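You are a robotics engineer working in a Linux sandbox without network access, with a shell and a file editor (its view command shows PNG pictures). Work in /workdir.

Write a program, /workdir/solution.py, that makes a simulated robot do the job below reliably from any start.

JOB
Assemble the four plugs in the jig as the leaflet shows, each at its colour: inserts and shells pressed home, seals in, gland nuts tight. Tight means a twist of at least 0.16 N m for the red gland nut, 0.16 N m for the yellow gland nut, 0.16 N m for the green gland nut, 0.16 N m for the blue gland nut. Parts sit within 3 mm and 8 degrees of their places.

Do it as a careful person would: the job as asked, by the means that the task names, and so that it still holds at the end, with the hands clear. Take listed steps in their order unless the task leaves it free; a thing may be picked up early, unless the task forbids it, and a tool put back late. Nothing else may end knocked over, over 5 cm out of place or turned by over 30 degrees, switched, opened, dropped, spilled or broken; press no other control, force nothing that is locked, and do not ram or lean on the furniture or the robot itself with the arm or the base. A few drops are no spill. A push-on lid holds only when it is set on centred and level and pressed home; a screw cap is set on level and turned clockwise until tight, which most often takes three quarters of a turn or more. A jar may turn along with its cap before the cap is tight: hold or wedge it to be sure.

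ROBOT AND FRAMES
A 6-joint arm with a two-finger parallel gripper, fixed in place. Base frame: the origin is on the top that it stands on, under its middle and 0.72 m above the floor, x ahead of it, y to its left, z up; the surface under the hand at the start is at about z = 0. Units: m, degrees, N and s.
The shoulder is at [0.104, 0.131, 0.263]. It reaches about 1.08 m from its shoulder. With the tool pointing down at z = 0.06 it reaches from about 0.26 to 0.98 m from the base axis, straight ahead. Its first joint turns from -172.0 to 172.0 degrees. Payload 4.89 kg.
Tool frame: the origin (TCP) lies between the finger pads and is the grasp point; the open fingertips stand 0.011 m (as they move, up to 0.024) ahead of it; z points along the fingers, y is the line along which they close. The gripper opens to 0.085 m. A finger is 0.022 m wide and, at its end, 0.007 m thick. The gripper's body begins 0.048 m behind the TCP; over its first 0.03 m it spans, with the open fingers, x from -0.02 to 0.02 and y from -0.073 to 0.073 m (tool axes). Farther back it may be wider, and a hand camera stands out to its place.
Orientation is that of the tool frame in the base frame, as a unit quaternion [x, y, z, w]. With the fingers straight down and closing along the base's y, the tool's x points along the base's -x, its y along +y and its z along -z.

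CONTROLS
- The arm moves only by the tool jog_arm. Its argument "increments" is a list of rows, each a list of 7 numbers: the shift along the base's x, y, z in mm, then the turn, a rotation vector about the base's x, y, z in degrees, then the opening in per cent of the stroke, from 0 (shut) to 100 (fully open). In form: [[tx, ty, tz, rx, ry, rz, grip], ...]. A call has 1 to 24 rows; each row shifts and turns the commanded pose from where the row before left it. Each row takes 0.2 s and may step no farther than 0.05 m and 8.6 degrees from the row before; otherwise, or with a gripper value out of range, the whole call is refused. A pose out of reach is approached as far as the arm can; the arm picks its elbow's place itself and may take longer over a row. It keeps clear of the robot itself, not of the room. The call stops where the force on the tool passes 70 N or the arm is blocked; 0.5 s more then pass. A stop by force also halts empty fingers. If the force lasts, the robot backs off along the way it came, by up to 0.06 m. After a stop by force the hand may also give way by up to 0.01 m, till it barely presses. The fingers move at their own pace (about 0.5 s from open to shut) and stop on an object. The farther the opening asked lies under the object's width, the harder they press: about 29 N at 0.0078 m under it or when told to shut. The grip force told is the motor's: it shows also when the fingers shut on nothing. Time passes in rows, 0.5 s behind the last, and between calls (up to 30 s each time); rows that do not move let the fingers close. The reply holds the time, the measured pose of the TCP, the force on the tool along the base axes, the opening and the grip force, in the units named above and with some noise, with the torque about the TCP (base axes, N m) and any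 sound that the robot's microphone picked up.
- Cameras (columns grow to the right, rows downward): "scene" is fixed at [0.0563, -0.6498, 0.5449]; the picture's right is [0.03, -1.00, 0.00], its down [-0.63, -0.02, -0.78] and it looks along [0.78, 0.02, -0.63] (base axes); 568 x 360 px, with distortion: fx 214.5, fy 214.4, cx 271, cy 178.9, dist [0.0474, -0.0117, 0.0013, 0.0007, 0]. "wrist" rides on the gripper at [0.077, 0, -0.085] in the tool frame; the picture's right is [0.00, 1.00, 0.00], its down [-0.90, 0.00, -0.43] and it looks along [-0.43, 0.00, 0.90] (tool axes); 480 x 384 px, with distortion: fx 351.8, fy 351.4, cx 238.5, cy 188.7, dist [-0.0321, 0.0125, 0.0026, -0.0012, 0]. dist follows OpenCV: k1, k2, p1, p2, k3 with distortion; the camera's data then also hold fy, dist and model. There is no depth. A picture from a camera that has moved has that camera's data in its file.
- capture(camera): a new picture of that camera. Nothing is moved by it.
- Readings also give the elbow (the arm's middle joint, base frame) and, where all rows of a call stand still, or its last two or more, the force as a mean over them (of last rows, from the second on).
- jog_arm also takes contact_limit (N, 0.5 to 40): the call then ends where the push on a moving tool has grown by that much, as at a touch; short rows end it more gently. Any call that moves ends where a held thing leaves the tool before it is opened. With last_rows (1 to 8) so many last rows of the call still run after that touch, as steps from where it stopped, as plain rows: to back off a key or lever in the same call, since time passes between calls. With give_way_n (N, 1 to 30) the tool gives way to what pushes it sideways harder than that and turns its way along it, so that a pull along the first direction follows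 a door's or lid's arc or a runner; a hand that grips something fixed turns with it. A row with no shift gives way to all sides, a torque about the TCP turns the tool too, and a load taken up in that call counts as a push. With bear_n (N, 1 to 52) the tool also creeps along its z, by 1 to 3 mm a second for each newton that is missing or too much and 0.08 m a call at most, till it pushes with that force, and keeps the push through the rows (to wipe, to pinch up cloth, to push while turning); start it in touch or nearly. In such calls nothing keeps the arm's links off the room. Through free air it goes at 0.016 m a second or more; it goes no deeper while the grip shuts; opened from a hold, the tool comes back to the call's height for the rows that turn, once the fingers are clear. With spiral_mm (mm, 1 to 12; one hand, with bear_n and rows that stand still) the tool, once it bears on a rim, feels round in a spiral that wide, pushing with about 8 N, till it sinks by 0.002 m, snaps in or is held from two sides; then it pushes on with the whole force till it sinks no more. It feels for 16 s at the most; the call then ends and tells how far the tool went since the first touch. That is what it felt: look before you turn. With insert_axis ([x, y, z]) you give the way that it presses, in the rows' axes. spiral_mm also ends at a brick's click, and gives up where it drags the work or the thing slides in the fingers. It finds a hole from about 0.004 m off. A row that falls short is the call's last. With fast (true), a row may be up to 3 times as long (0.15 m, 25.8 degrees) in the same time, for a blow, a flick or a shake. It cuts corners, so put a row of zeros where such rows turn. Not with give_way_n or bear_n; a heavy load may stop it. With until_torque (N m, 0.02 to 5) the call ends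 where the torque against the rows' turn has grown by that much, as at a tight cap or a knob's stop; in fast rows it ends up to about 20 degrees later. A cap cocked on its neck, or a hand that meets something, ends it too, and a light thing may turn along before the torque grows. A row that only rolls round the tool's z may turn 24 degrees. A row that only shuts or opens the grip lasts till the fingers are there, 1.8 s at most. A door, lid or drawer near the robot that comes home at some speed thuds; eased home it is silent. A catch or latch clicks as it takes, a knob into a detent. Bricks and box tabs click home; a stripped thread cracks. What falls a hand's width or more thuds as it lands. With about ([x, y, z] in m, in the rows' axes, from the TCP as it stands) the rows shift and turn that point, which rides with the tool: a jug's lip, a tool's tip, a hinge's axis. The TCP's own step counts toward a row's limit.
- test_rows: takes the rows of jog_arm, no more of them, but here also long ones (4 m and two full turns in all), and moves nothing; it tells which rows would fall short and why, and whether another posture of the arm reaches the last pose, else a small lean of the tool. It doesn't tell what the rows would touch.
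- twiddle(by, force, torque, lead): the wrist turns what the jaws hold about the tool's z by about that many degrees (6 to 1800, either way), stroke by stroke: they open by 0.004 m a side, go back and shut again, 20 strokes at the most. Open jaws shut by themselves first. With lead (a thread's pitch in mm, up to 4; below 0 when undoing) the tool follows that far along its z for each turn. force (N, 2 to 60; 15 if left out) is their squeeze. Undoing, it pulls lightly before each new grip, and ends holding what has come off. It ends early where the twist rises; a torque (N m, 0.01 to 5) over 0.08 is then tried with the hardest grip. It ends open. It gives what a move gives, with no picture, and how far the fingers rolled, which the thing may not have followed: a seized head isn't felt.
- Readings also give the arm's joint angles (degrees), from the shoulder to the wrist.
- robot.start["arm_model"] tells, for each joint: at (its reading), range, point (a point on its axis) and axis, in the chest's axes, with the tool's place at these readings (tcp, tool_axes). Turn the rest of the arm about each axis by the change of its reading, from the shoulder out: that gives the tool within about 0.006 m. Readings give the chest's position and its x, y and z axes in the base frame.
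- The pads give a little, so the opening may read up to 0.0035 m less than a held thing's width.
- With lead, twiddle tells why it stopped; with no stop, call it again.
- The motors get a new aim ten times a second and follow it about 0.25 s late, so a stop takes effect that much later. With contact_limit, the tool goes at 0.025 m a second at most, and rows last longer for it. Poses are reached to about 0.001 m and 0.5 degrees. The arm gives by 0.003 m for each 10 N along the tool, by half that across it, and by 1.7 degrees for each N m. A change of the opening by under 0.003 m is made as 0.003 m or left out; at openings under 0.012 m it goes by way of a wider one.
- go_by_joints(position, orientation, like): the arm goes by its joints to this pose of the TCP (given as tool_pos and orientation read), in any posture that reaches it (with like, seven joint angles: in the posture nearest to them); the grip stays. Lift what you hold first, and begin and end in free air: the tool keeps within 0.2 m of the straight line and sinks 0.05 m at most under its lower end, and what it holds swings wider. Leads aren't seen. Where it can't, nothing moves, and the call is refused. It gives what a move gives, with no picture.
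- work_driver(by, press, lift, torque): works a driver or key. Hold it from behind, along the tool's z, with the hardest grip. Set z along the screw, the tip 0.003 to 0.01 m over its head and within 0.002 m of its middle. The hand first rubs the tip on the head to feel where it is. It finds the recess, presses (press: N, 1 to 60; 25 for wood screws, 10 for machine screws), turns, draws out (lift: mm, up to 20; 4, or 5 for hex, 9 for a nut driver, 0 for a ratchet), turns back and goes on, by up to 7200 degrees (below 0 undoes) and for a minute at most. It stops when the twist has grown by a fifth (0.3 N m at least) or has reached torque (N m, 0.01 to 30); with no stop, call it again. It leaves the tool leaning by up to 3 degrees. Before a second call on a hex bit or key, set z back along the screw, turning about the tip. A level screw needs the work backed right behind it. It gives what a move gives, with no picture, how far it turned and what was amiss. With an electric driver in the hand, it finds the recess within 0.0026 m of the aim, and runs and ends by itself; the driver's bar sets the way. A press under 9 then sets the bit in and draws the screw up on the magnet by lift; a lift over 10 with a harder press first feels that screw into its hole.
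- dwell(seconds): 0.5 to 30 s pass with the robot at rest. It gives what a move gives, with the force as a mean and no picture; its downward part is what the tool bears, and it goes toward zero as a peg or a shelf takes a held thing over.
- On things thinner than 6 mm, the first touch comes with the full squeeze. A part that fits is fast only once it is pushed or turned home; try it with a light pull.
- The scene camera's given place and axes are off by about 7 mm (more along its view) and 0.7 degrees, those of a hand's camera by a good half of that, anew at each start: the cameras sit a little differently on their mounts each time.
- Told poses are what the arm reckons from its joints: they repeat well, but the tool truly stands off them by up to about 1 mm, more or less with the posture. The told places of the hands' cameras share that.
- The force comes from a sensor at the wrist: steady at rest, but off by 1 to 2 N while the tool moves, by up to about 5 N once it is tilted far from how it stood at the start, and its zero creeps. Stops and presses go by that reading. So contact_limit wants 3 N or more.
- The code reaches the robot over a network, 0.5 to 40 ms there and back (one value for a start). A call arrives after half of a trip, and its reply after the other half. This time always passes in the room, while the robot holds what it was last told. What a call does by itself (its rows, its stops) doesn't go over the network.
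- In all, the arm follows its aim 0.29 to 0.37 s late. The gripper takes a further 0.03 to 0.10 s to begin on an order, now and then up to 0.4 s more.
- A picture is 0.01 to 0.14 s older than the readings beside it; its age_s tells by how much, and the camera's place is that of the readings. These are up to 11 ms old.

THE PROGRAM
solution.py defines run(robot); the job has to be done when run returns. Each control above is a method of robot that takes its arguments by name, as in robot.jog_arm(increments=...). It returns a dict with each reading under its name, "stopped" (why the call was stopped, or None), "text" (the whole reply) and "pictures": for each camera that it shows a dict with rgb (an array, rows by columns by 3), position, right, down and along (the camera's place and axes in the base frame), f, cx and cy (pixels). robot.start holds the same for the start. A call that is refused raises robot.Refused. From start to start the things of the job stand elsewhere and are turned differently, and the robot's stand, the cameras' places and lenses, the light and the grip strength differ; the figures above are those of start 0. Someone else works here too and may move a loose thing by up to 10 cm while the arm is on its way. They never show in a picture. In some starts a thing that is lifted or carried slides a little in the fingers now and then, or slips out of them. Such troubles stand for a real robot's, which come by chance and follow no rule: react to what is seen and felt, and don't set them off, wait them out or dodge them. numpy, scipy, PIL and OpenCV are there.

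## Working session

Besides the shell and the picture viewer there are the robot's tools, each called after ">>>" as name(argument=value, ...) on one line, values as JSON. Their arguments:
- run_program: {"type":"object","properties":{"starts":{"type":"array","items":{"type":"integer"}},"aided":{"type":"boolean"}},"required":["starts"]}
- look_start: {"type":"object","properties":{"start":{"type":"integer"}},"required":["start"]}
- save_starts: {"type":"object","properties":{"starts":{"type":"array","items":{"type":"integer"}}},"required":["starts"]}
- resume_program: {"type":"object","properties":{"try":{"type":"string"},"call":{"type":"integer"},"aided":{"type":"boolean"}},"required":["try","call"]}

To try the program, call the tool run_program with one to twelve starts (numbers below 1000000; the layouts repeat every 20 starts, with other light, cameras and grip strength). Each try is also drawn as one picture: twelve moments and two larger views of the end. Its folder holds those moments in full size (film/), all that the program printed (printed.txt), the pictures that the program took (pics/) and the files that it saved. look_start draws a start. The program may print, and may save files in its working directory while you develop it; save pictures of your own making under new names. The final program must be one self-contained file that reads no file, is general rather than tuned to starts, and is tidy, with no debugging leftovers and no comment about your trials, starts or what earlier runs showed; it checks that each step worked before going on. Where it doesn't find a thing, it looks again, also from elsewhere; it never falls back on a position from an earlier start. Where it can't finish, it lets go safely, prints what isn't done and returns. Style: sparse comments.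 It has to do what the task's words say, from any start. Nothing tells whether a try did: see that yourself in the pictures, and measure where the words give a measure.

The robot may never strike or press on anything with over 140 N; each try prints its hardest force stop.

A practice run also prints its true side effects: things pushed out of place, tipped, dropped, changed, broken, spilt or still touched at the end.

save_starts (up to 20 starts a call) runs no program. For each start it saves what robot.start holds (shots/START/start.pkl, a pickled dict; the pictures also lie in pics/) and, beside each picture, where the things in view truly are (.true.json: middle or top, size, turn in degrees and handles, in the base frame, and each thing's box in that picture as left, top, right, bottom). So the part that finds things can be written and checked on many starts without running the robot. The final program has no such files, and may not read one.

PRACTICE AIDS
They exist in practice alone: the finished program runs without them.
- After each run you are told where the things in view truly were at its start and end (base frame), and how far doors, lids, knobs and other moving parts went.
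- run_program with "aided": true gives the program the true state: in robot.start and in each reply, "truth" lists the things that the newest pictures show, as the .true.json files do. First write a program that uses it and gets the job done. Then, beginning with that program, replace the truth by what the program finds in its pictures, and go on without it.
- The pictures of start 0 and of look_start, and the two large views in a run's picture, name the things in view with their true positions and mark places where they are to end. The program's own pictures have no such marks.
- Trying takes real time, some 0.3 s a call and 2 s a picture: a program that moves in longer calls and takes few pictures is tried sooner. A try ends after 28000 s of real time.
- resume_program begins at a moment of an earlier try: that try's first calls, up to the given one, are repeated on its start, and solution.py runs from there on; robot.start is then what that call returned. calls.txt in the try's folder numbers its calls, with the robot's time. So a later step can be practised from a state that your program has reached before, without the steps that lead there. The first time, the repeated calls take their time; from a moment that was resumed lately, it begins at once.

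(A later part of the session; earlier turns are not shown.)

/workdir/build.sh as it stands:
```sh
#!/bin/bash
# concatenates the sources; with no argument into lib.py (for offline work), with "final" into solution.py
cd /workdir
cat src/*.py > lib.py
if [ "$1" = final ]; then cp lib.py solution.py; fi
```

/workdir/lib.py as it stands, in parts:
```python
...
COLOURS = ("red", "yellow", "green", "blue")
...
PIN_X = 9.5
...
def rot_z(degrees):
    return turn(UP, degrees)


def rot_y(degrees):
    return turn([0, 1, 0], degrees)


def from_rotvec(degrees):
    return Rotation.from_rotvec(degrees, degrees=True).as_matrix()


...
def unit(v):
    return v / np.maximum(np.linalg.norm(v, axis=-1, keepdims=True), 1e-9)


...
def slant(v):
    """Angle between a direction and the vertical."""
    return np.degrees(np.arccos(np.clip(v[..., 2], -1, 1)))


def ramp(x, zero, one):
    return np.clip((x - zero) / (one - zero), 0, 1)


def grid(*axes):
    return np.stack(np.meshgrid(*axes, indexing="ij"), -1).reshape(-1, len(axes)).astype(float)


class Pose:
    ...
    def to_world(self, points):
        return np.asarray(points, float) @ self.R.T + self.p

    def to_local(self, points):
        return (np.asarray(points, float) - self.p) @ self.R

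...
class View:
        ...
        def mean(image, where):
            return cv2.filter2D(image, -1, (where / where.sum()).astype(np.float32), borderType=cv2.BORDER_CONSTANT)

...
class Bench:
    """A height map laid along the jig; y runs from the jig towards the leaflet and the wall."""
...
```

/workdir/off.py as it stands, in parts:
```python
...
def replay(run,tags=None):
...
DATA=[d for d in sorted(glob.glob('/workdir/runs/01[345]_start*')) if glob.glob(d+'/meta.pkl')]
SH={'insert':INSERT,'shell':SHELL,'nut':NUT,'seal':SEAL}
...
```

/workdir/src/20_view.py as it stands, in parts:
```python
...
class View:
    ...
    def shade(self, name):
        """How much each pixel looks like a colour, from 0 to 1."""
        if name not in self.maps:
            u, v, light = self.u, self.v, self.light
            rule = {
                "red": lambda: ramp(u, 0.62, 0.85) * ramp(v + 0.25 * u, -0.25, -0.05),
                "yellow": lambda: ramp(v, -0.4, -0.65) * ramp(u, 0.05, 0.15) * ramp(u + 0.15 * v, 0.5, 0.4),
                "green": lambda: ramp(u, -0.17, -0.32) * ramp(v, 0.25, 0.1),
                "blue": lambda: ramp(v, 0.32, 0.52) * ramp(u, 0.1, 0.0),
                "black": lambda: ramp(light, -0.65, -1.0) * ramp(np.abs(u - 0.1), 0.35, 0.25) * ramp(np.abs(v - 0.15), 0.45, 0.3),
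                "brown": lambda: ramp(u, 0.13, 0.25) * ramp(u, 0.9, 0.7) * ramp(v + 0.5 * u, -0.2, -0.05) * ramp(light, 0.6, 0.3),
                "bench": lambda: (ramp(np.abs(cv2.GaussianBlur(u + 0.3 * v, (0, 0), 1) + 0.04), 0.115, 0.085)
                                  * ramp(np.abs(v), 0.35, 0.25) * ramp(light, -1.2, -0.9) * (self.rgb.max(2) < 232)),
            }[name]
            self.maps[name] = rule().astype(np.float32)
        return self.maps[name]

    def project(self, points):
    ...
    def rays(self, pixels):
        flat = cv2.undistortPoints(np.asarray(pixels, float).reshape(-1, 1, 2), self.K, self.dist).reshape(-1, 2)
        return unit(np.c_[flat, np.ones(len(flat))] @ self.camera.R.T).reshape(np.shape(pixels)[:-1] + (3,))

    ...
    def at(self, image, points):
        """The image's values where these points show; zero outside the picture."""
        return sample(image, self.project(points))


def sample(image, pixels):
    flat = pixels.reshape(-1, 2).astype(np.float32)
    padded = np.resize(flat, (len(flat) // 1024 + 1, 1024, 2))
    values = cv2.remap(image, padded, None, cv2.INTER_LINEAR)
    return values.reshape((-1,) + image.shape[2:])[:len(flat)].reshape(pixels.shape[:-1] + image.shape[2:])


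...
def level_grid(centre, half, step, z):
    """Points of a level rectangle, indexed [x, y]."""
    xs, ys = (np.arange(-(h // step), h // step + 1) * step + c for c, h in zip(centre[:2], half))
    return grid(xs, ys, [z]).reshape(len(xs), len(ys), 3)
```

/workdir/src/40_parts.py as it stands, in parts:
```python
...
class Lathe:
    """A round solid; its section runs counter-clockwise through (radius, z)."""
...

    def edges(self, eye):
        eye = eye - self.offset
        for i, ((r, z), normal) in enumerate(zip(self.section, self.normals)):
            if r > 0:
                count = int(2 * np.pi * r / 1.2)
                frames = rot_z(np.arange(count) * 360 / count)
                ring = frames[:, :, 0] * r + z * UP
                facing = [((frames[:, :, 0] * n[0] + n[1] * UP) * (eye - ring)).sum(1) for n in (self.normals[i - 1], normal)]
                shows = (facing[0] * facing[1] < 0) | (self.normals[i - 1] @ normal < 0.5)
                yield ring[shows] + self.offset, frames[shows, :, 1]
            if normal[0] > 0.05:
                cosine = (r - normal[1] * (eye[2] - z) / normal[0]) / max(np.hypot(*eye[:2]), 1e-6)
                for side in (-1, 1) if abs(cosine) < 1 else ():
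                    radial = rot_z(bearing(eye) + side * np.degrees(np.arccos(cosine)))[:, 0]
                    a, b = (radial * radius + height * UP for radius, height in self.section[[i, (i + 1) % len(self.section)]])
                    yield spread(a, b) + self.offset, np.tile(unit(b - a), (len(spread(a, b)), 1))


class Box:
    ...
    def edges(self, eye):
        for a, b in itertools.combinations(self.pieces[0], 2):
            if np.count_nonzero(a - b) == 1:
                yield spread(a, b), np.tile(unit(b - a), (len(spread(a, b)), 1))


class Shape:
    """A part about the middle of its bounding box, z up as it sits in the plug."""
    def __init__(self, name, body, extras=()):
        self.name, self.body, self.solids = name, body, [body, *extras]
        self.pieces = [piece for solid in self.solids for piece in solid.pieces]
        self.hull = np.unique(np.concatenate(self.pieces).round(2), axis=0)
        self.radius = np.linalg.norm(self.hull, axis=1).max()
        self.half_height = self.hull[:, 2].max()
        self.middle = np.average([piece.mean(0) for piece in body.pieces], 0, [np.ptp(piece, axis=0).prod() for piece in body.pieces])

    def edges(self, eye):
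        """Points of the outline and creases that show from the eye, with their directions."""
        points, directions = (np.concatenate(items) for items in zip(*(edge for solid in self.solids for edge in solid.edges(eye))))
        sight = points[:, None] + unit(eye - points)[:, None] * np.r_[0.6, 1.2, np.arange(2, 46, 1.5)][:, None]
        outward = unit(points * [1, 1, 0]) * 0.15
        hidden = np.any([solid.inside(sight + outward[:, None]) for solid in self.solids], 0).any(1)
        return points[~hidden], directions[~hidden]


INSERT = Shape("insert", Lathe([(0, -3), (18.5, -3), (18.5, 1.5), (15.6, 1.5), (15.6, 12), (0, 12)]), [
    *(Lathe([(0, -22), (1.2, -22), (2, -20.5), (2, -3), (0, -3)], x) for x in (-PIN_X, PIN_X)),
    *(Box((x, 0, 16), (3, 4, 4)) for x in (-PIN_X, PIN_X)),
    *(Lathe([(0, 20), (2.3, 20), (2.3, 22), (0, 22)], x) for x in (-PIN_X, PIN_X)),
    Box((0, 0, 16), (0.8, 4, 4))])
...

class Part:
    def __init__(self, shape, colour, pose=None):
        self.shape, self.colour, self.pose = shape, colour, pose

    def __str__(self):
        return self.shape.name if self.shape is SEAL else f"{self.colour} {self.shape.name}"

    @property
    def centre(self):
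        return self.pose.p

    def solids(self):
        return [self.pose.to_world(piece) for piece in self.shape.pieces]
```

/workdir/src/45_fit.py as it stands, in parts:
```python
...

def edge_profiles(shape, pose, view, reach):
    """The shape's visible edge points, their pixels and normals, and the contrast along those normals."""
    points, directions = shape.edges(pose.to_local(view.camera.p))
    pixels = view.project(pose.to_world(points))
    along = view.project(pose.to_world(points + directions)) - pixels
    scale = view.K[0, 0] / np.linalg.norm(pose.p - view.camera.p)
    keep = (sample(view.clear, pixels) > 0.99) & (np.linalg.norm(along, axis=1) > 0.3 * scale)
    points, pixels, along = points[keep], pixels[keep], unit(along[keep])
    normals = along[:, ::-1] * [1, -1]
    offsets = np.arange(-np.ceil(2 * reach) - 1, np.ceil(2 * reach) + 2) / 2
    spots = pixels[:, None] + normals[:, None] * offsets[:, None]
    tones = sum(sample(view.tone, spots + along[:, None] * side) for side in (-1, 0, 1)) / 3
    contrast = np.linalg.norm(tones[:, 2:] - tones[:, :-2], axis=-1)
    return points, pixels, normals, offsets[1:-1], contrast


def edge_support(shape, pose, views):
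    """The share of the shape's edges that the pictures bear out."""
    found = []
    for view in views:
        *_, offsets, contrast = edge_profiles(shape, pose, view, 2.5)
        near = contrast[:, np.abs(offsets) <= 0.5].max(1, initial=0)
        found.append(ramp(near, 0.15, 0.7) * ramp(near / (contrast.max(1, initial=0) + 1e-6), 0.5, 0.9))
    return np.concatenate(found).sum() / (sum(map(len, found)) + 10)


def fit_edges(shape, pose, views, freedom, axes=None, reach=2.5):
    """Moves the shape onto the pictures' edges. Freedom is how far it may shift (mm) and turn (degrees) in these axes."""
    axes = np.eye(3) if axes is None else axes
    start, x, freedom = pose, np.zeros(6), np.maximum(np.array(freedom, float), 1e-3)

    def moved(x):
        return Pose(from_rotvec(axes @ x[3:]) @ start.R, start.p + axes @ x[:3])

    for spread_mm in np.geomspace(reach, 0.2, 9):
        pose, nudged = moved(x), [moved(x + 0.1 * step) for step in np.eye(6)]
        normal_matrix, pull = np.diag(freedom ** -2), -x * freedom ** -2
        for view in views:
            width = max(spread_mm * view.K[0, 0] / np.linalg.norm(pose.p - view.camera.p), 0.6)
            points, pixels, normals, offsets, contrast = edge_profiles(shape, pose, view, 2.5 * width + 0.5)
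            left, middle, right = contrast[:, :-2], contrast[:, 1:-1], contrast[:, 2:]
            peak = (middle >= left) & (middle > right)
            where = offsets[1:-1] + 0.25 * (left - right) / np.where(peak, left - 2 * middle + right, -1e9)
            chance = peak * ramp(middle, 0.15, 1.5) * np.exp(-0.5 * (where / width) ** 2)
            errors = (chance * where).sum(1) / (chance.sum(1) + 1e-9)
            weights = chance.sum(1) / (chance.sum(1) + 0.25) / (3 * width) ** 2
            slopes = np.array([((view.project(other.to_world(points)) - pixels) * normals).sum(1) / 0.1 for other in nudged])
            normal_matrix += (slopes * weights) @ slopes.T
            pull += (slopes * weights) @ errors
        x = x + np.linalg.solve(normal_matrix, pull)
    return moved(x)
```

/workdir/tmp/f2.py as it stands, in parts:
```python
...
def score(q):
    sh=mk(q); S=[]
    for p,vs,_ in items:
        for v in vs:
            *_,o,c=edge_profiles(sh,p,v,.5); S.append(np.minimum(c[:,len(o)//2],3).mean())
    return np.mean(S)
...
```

View /workdir/tmp/a.png

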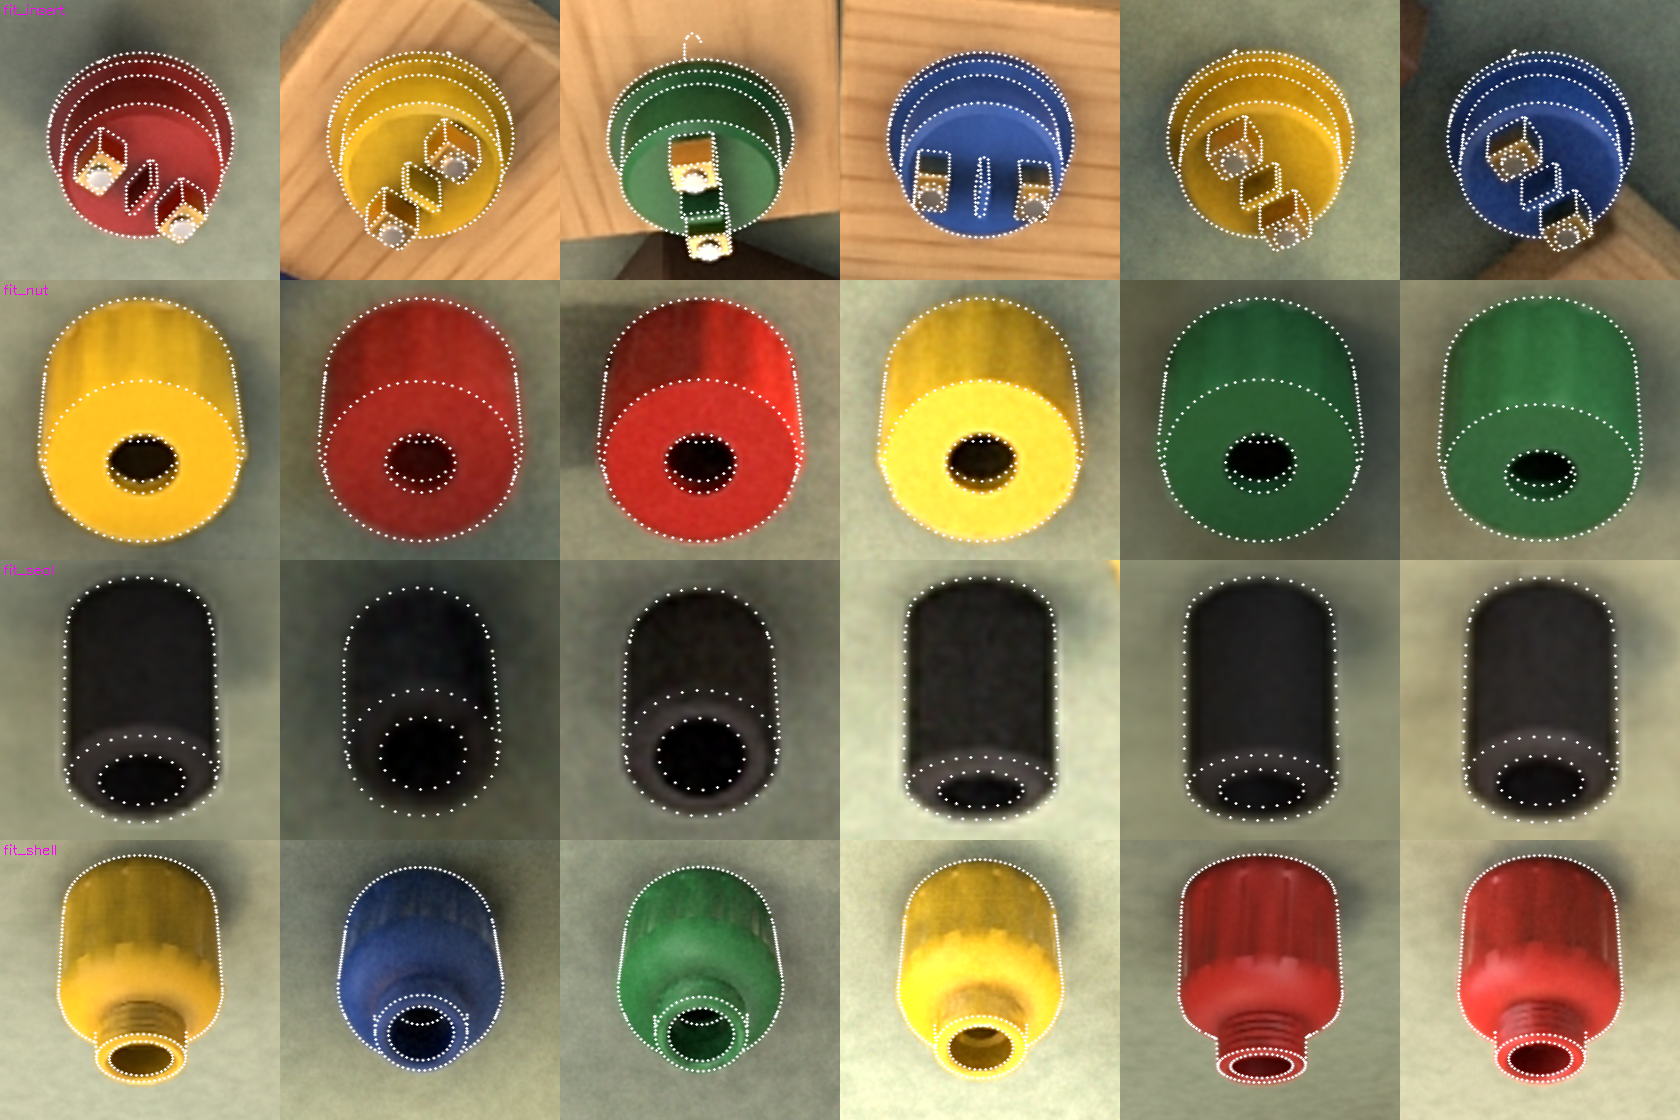

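```bash
cd /workdir && python - <<'EOF'
s=open('src/40_parts.py').read()
a=s.index('INSERT = Shape('); b=s.index('class Part:')
s=s[:a]+'''INSERT = Shape("insert", Lathe([(0, -2.6), (18.4, -2.6), (18.5, 1.3), (15.5, 1.3), (15.5, 11.9), (0, 11.9)]), [
    *(Lathe([(0, -22), (1, -22), (1.9, -20), (1.9, -2.6), (0, -2.6)], x) for x in (-PIN_X, PIN_X)),
    *(Box((x, 0, 16), (2.9, 3.95, 4.05)) for x in (-PIN_X, PIN_X)),
    *(Lathe([(0, 20), (2.15, 20), (2.15, 21.8), (0, 21.8)], x) for x in (-PIN_X, PIN_X)),
    Box((0, 0, 16.3), (0.75, 3.75, 4.4))])
SHELL = Shape("shell", Lathe([(16, -21.7), (18.45, -21.7), (18.7, -18), (18.7, 4.7), (17.7, 7.9), (12, 12), (10.1, 14.2),
                              (9.7, 21.7), (6.9, 21.7), (6.9, 8), (16, 2)]))
NUT = Shape("gland nut", Lathe([(10, -10.6), (13.5, -10.6), (13.9, -7), (13.9, 7), (13, 11), (4.7, 11), (4.7, 8.3), (10, 8.3)]))
SEAL = Shape("seal", Lathe([(3.6, -8.6), (6.25, -8.6), (6.55, -6.5), (6.55, 6.5), (6.25, 8.6), (3.6, 8.6)]))


'''+s[b:]
s=s.replace("self.half_height = self.hull[:, 2].max()","self.half_height = round(self.hull[:, 2].max())")
open('src/40_parts.py','w').write(s)
s=open('src/20_view.py').read()
s=s.replace('''"black": lambda: ramp(light, -0.65, -1.0) * ramp(np.abs(u - 0.1), 0.35, 0.25) * ramp(np.abs(v - 0.15), 0.45, 0.3),''',
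'''"black": lambda: (ramp(cv2.morphologyEx(light, cv2.MORPH_BLACKHAT, np.ones((65, 65))), 0.35, 0.6) * ramp(light, -0.4, -0.65)
                                  * ramp(np.abs(u - 0.1), 0.35, 0.25) * ramp(np.abs(v - 0.15), 0.45, 0.3)),''')
open('src/20_view.py','w').write(s)
EOF
cat >> src/45_fit.py <<'EOF'


class Blot:
    """The patch of one colour that a view shows round a point."""

    def __init__(self, view, colour, point, radius):
        self.view = view
        scale = view.K[0, 0] / np.linalg.norm(point - view.camera.p)
        self.zoom = min(1.0, 28 / (radius * scale))
        half = int(1.3 * radius * scale * self.zoom) + 3
        self.corner = view.project(point) - half / self.zoom
        pixels = self.corner + grid(*2 * [np.arange(2 * half + 1)]).reshape(2 * half + 1, -1, 2)[..., ::-1] / self.zoom
        others = np.max([sample(view.shade(other), pixels) for other in COLOURS if other != colour], 0)
        clear = sample(view.clear, pixels) > 0.5
        mask = (sample(view.shade(colour), pixels) > 0.5) & clear
        labels = ndimage.label(ndimage.binary_fill_holes(ndimage.binary_closing(mask, iterations=1)))[0]
        distance = np.linalg.norm(pixels - view.project(point), axis=-1) / (radius * scale)
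        counts = np.bincount(labels[distance < 0.6], minlength=2)[1:]
        self.mask = np.isin(labels, 1 + np.flatnonzero(counts > 0.2 * counts.max())) & (distance < 1.3)
        self.counts = clear & ((others < 0.5) | self.mask)
        self.whole = clear[distance < 0.9].mean()
        self.centre = pixels[self.mask].mean(0) if self.mask.any() else view.project(point)

    def overlap(self, shape, pose):
        drawn = np.zeros(self.mask.shape, np.uint8)
        outlines = (self.view.project(pose.to_world(shape.body.pieces)) - self.corner) * self.zoom
        middle = outlines.mean((0, 1))
        outlines -= 0.5 * unit(outlines - middle)
        for outline in (outlines * 16).round().astype(np.int32):
            cv2.fillConvexPoly(drawn, cv2.convexHull(outline), 1, shift=4)
        drawn = (drawn > 0) & self.counts
        return (drawn & self.mask).sum() / max((drawn | self.mask).sum(), 1)


def crossing(views, pixels, near):
    """The point where the pixels' rays meet."""
    matrix, vector = 0.003 * np.eye(3), 0.003 * near
    for view, pixel in zip(views, pixels):
        ray = view.rays(pixel)
        across = np.eye(3) - np.outer(ray, ray)
        matrix, vector = matrix + across, vector + across @ view.camera.p
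    return np.linalg.solve(matrix, vector)


def sightings(views, colours, cells):
    """For each colour, the cells on which the views agree that something of that colour stands there."""
    seen, votes = np.zeros(cells.shape[:-1]), {colour: np.zeros(cells.shape[:-1]) for colour in colours}
    for view in views:
        pixels = view.project(cells)
        weight = sample(view.clear, pixels) * ramp(np.linalg.norm(cells - view.camera.p, axis=-1), 750, 450)
        seen += weight
        for colour in colours:
            votes[colour] += weight * sample(view.shade(colour), pixels)
    found = {}
    for colour in colours:
        blur = 0.8 if colour == "black" else 1.8
        share = ndimage.gaussian_filter(votes[colour] / np.maximum(seen, 1.3), (0, blur, blur))
        peaks = (share == ndimage.maximum_filter(share, (5, 5 * blur + 1, 5 * blur + 1))) & (share > 0.3)
        found[colour] = cells[peaks][np.argsort(-share[peaks])]
    return found


def best_views(views, point, radius, count=4):
    """Near views that show the point whole, from different sides."""
    rim = point + radius * np.r_[np.eye(3), -np.eye(3)]
    left = [view for view in views if view.at(view.clear, rim).mean() > 0.6]
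    chosen = []
    while left and len(chosen) < count:
        def cost(view):
            sight = view.camera.p - point
            alike = max((unit(sight) @ unit(other.camera.p - point) for other in chosen), default=0)
            return np.linalg.norm(sight) * (2 - view.at(view.clear, rim).min() + ramp(alike, 0.85, 1))
        chosen.append(min(left, key=cost))
        left.remove(chosen[-1])
    return chosen


TILTS = np.array([rot_z(heading) @ rot_y(tilt) for tilt in (0, 49, 78, 106, 142, 180) for heading in np.arange(0, 360 if tilt % 180 else 1, 24)])


def rest_gap(shape, pose):
    """How far a pose is from resting on the bench, the block or the jig."""
    low = pose.to_world(shape.hull)[:, 2].min()
    if shape is INSERT and -1 < low < 25 and slant(pose.axis) < 60:
        return 0.0
    return max(min(abs(low), abs(low - 25)) - 1.5, 0.0)


def recognise(shape, colour, point, views):
    """The pose in which the shape best explains what is seen near a point, and how well (up to 1)."""
    views = best_views(views, point, shape.radius)
    if len(views) < 2:
        return 0.0, None
    for _ in range(3):
        blots = [Blot(view, colour, point, max(shape.radius, 12)) for view in views]
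        whole = [blot for blot in blots if blot.whole > 0.97 and blot.mask.any()] or blots
        point = crossing([blot.view for blot in whole], [blot.centre for blot in whole], point)

    def overlap(pose):
        return np.mean([blot.overlap(shape, pose) for blot in blots])

    guesses = [Pose(R, point - R @ shape.middle) for R in TILTS]
    scores = np.array([overlap(pose) - 0.005 * min(rest_gap(shape, pose), 8) for pose in guesses])
    scores[0] += 0.05
    if scores.max() < 0.5:
        return 0.0, None
    results = []
    for i in np.argsort(-scores)[:4]:
        pose = guesses[i]
        if scores[i] < scores.max() - 0.12 or any(pose.axis @ other.axis > 0.9 for _, other in results):
            continue
        pose = climb(overlap, pose, shape.middle, tilting=i > 0)
        pose = settle_spin(shape, fit_edges(Shape("", shape.body), pose, views, [4, 4, 4] + 2 * [15 if i else 4] + [0], pose.R), views)
        pose = fit_edges(shape, pose, views, [3, 3, 3, 5, 5, 10 * (shape is INSERT)], pose.R, 1.2)
        quality = 0.7 * overlap(pose) + 0.3 * edge_support(shape, pose, views) - 0.02 * min(rest_gap(shape, pose), 8)
        results.append((quality + 0.015 * (slant(pose.axis) < 12), pose))
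    return max(results, key=lambda item: item[0])


def climb(score, pose, pivot, tilting):
    best = score(pose)
    for size in (2.0, 1.0, 1.0):
        for step in np.r_[np.eye(5), -np.eye(5)] * size:
            if tilting or not step[3:].any():
                R = pose.R @ from_rotvec(4 * np.append(step[3:], 0))
                other = Pose(R, pose.p + (pose.R - R) @ pivot + step[:3])
                value = score(other)
                if value > best:
                    best, pose = value, other
    return pose


def settle_spin(shape, pose, views):
    """Turns an insert about its axis till its pins and terminals match."""
    if shape is not INSERT:
        return pose
    options = [Pose(pose.R @ rot_z(spin), pose.p) for spin in np.arange(0, 180, 7.5)]
    return max(options, key=lambda option: edge_support(INSERT, option, views, metal_only=True))
EOF
python - <<'EOF'
s=open('/workdir/src/45_fit.py').read()
s=s.replace('''def edge_profiles(shape, pose, view, reach):''','''def edge_profiles(shape, pose, view, reach, solids=None):''')
s=s.replace("shape.edges(pose.to_local(view.camera.p))","shape.edges(pose.to_local(view.camera.p), solids)")
s=s.replace("def edge_support(shape, pose, views):","def edge_support(shape, pose, views, solids=None):").replace("edge_profiles(shape, pose, view, 2.5)","edge_profiles(shape, pose, view, 2.5, solids)")
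s=s.replace("metal_only=True","INSERT.solids[1:]")
s=s.replace("def fit_edges(shape, pose, views, freedom, axes=None, reach=2.5):","def fit_edges(shape, pose, views, freedom, axes=None, reach=2.5, solids=None):").replace("2.5 * width + 0.5)","2.5 * width + 0.5, solids)")
s=s.replace('''fit_edges(Shape("", shape.body), pose, views, [4, 4, 4] + 2 * [15 if i else 4] + [0], pose.R), views)''','''fit_edges(shape, pose, views, [4, 4, 4] + 2 * [15 if i else 4] + [0], pose.R, 1.5, [shape.body]), views)''')
open('/workdir/src/45_fit.py','w').write(s)
s=open('/workdir/src/40_parts.py').read()
s=s.replace('''    def edges(self, eye):
        """Points of''','''    def edges(self, eye, solids=None):
        """Points of''').replace("for solid in self.solids for edge in solid.edges(eye)","for solid in solids or self.solids for edge in solid.edges(eye)")
open('/workdir/src/40_parts.py','w').write(s)
EOF
./build.sh; cat > tmp/d1.py <<'EOF'
import sys; sys.path.insert(0,'/workdir')
from off import *
for d in DATA[int(sys.argv[1])::2]:
    meta,V=replay(d,lambda r:r['tag'] in('jig','survey')); b=Bench(Pose(*meta['jig'])); t0=time.time()
    cells=b.frame.to_world(np.array([level_grid((0,50),(520,350),4,z) for z in(9,21,35)]))
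    F=sightings(V,COLOURS+('black',),cells); t1=time.time(); out=[]
    T=list(meta['T'].values()); hit=set()
    for c,P in F.items():
        for p in P:
            ts=[t for t in T if (t['name'].startswith(c) and t['name'].split()[-1] in SH) or (c=='black' and 'seal' in t['name'])]
            t=min(ts,key=lambda t:np.linalg.norm(np.array(t['centre'])*1000-p)); e=np.linalg.norm((np.array(t['centre'])*1000-p)[:2])
            if e<15: hit.add(id(t))
            else: out.append(c[:3]+str(b.frame.to_local(p).round().astype(int).tolist()))
    print(d[-7:],round(t1-t0,1),len(hit),'missed',[t['name'] for t in T if t['name'].split()[-1] in SH and id(t) not in hit],'false',len(out),' '.join(out)[:420].replace(', ',','))
EOF
python tmp/d1.py 0 & python tmp/d1.py 1; wait
```

```text
_start1 0.3 16 missed [] false 99 red[-112,-30,21] red[16,262,35] yel[-36,-30,21] yel[52,258,35] gre[40,-30,21] blu[112,-30,21] blu[-48,282,21] bla[376,-14,35] bla[388,-18,21] bla[376,-34,35] bla[372,-74,35] bla[388,-42,21] bla[388,-58,21] bla[400,-2,9] bla[400,34,9] bla[400,-26,9] bla[368,-210,35] bla[392,-130,21] bla[400,-114,9] bla[388,-146,21] bla[380,-158,35] bla[372,-130,35] bla[384,-190,21] bla[396
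start12 0.2 16 missed [] false 53 red[-112,-30,21] red[68,266,35] red[-124,362,9] yel[-420,-98,9] yel[-36,-30,21] yel[-64,350,35] yel[104,262,35] yel[-72,294,35] yel[-152,354,21] gre[40,-30,21] blu[112,-30,21] bla[-392,-150,21] bla[-520,62,35] bla[-416,-58,35] bla[-520,110,35] bla[-468,-82,21] bla[-404,-238,9] bla[-468,-70,35] bla[-464,-102,9] bla[-304,50,9] bla[-484,-58,35] bla[-384,-298,35] bla[-332,50,
start14 0.2 16 missed [] false 132 red[-112,-30,21] red[64,266,35] yel[-36,-30,21] yel[104,266,35] yel[-68,298,35] gre[40,-30,21] blu[112,-30,21] blu[8,286,35] bla[-392,-234,35] bla[-392,-146,35] bla[-392,-206,35] bla[8,238,35] bla[-520,62,35] bla[-4,246,35] bla[-520,-26,35] bla[-440,-82,9] bla[-428,-222,9] bla[-404,-146,21] bla[-384,-250,35] bla[12,270,21] bla[-288,34,21] bla[-520,10,35] bla[-420,-182,9] 
start19 0.2 16 missed [] false 80 red[-112,-30,21] red[76,266,35] yel[-40,-30,21] yel[108,258,35] gre[40,-30,21] blu[112,-30,21] blu[16,282,35] bla[-392,-182,21] bla[-384,-166,35] bla[-300,-66,9] bla[-344,70,9] bla[-408,-122,9] bla[-232,226,35] bla[-184,6,9] bla[-380,-282,35] bla[-168,2,9] bla[-308,90,21] bla[4,242,35] bla[-476,-154,35] bla[-520,102,35] bla[-464,-154,35] bla[-520,-114,35] bla[-512,46,9] b
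_start8 0.2 16 missed [] false 65 red[-112,-30,21] red[80,270,35] yel[-36,-30,21] gre[40,-30,21] blu[112,-30,21] blu[20,286,35] bla[-440,-74,21] bla[-424,-82,35] bla[-520,54,35] bla[-164,-10,9] bla[-384,-250,35] bla[-476,50,35] bla[-144,-46,9] bla[-456,50,35] bla[-156,-26,21] bla[-232,-18,9] bla[-244,-26,9] bla[-416,66,21] bla[-264,-38,9] bla[-520,102,35] bla[-400,-154,9] bla[-392,-182,21] bla[-384,-210,3
_start0 0.3 16 missed [] false 55 red[-112,-30,21] red[88,274,35] red[-96,374,35] yel[-36,-30,21] yel[396,110,9] gre[-8,310,35] gre[40,-30,21] blu[112,-30,21] blu[28,294,35] blu[-72,398,21] bla[-460,-298,35] bla[-484,-294,9] bla[-520,-234,35] bla[-520,-258,9] bla[-520,-246,21] bla[-508,-246,35] bla[-244,382,35] bla[16,250,35] bla[340,310,35] bla[28,242,35] bla[-16,306,21] bla[-480,42,9] bla[-252,398,35] b
start11 0.2 15 missed ['red plug shell'] false 47 red[332,-70,9] red[-112,-30,21] red[84,302,9] red[76,266,35] yel[-36,-30,21] yel[-12,398,9] yel[116,262,35] gre[40,-30,21] blu[112,-30,21] blu[20,294,21] blu[20,274,35] bla[424,-50,21] bla[416,-34,35] bla[436,-34,35] bla[480,-58,9] bla[464,-50,21] bla[392,-34,35] bla[376,-102,35] bla[388,-114,21] bla[380,-82,35] bla[512,-46,21] bla[496,-38,35] bla[368,-26,35] bla[-488,39
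start13 0.2 16 missed [] false 82 red[-112,-30,21] red[-64,358,35] red[-352,34,9] red[-40,302,9] yel[-36,-30,21] yel[-108,374,9] yel[-24,378,21] gre[40,-30,21] gre[-136,374,9] blu[112,-30,21] blu[-164,374,9] bla[-388,-142,35] bla[-384,-178,35] bla[-396,-210,21] bla[-468,-70,35] bla[-468,-86,21] bla[-516,110,35] bla[-404,-82,35] bla[-520,62,35] bla[40,246,35] bla[-472,46,9] bla[-508,50,9] bla[-232,386,35] 
start15 0.2 16 missed [] false 46 red[212,286,21] red[-112,-30,21] red[76,334,35] yel[-36,-30,21] yel[256,298,9] yel[112,314,35] yel[64,338,9] gre[40,-30,21] gre[144,302,35] blu[352,398,9] blu[108,-30,35] blu[176,282,35] blu[340,298,9] blu[148,310,9] bla[-512,-242,35] bla[-520,-222,35] bla[-140,-58,9] bla[-520,50,35] bla[-424,74,9] bla[-420,62,21] bla[-424,50,35] bla[-520,98,21] bla[220,6,35] bla[-80,38,
_start5 0.2 16 missed [] false 73 red[-112,-30,21] red[56,238,35] yel[-36,-30,21] yel[96,238,35] gre[40,-30,21] blu[116,-30,21] blu[0,254,35] blu[-112,398,21] bla[-520,54,35] bla[-516,-242,35] bla[0,210,35] bla[-492,-254,35] bla[-148,-74,9] bla[-356,394,35] bla[-520,-222,35] bla[-420,62,9] bla[-520,102,35] bla[-268,-2,9] bla[-280,-6,9] bla[-236,14,35] bla[144,270,21] bla[-44,226,35] bla[292,214,35] bla[-3
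_start9 0.2 16 missed [] false 50 red[-112,-30,21] red[64,246,35] yel[-36,-30,21] yel[100,242,35] gre[40,-30,21] blu[112,-30,21] blu[-96,398,35] blu[4,262,35] bla[-396,-238,35] bla[-408,-238,21] bla[-252,46,35] bla[-428,-90,9] bla[-440,-82,9] bla[360,158,35] bla[-240,82,9] bla[-520,-30,35] bla[-520,102,35] bla[-156,10,21] bla[-420,74,9] bla[-276,38,21] bla[-420,58,35] bla[-520,18,35] bla[-140,398,35] bla[
```

```bash
cd /workdir; ls; wc -l src/*.py; cat build.sh
```

```text
__pycache__
base.py
build.sh
dev.py
exp.py
lib.py
off.py
pics
runs
shots
solution.py
src
start0
tmp
   95 src/10_head.py
  105 src/15_hand.py
   83 src/20_view.py
   98 src/30_jig.py
  105 src/40_parts.py
  193 src/45_fit.py
   94 src/50_bench.py
  182 src/60_arm.py
   44 src/80_job.py
  999 total
#!/bin/bash
# concatenates the sources; with no argument into lib.py (for offline work), with "final" into solution.py
cd /workdir
cat src/*.py > lib.py
if [ "$1" = final ]; then cp lib.py solution.py; fi
```

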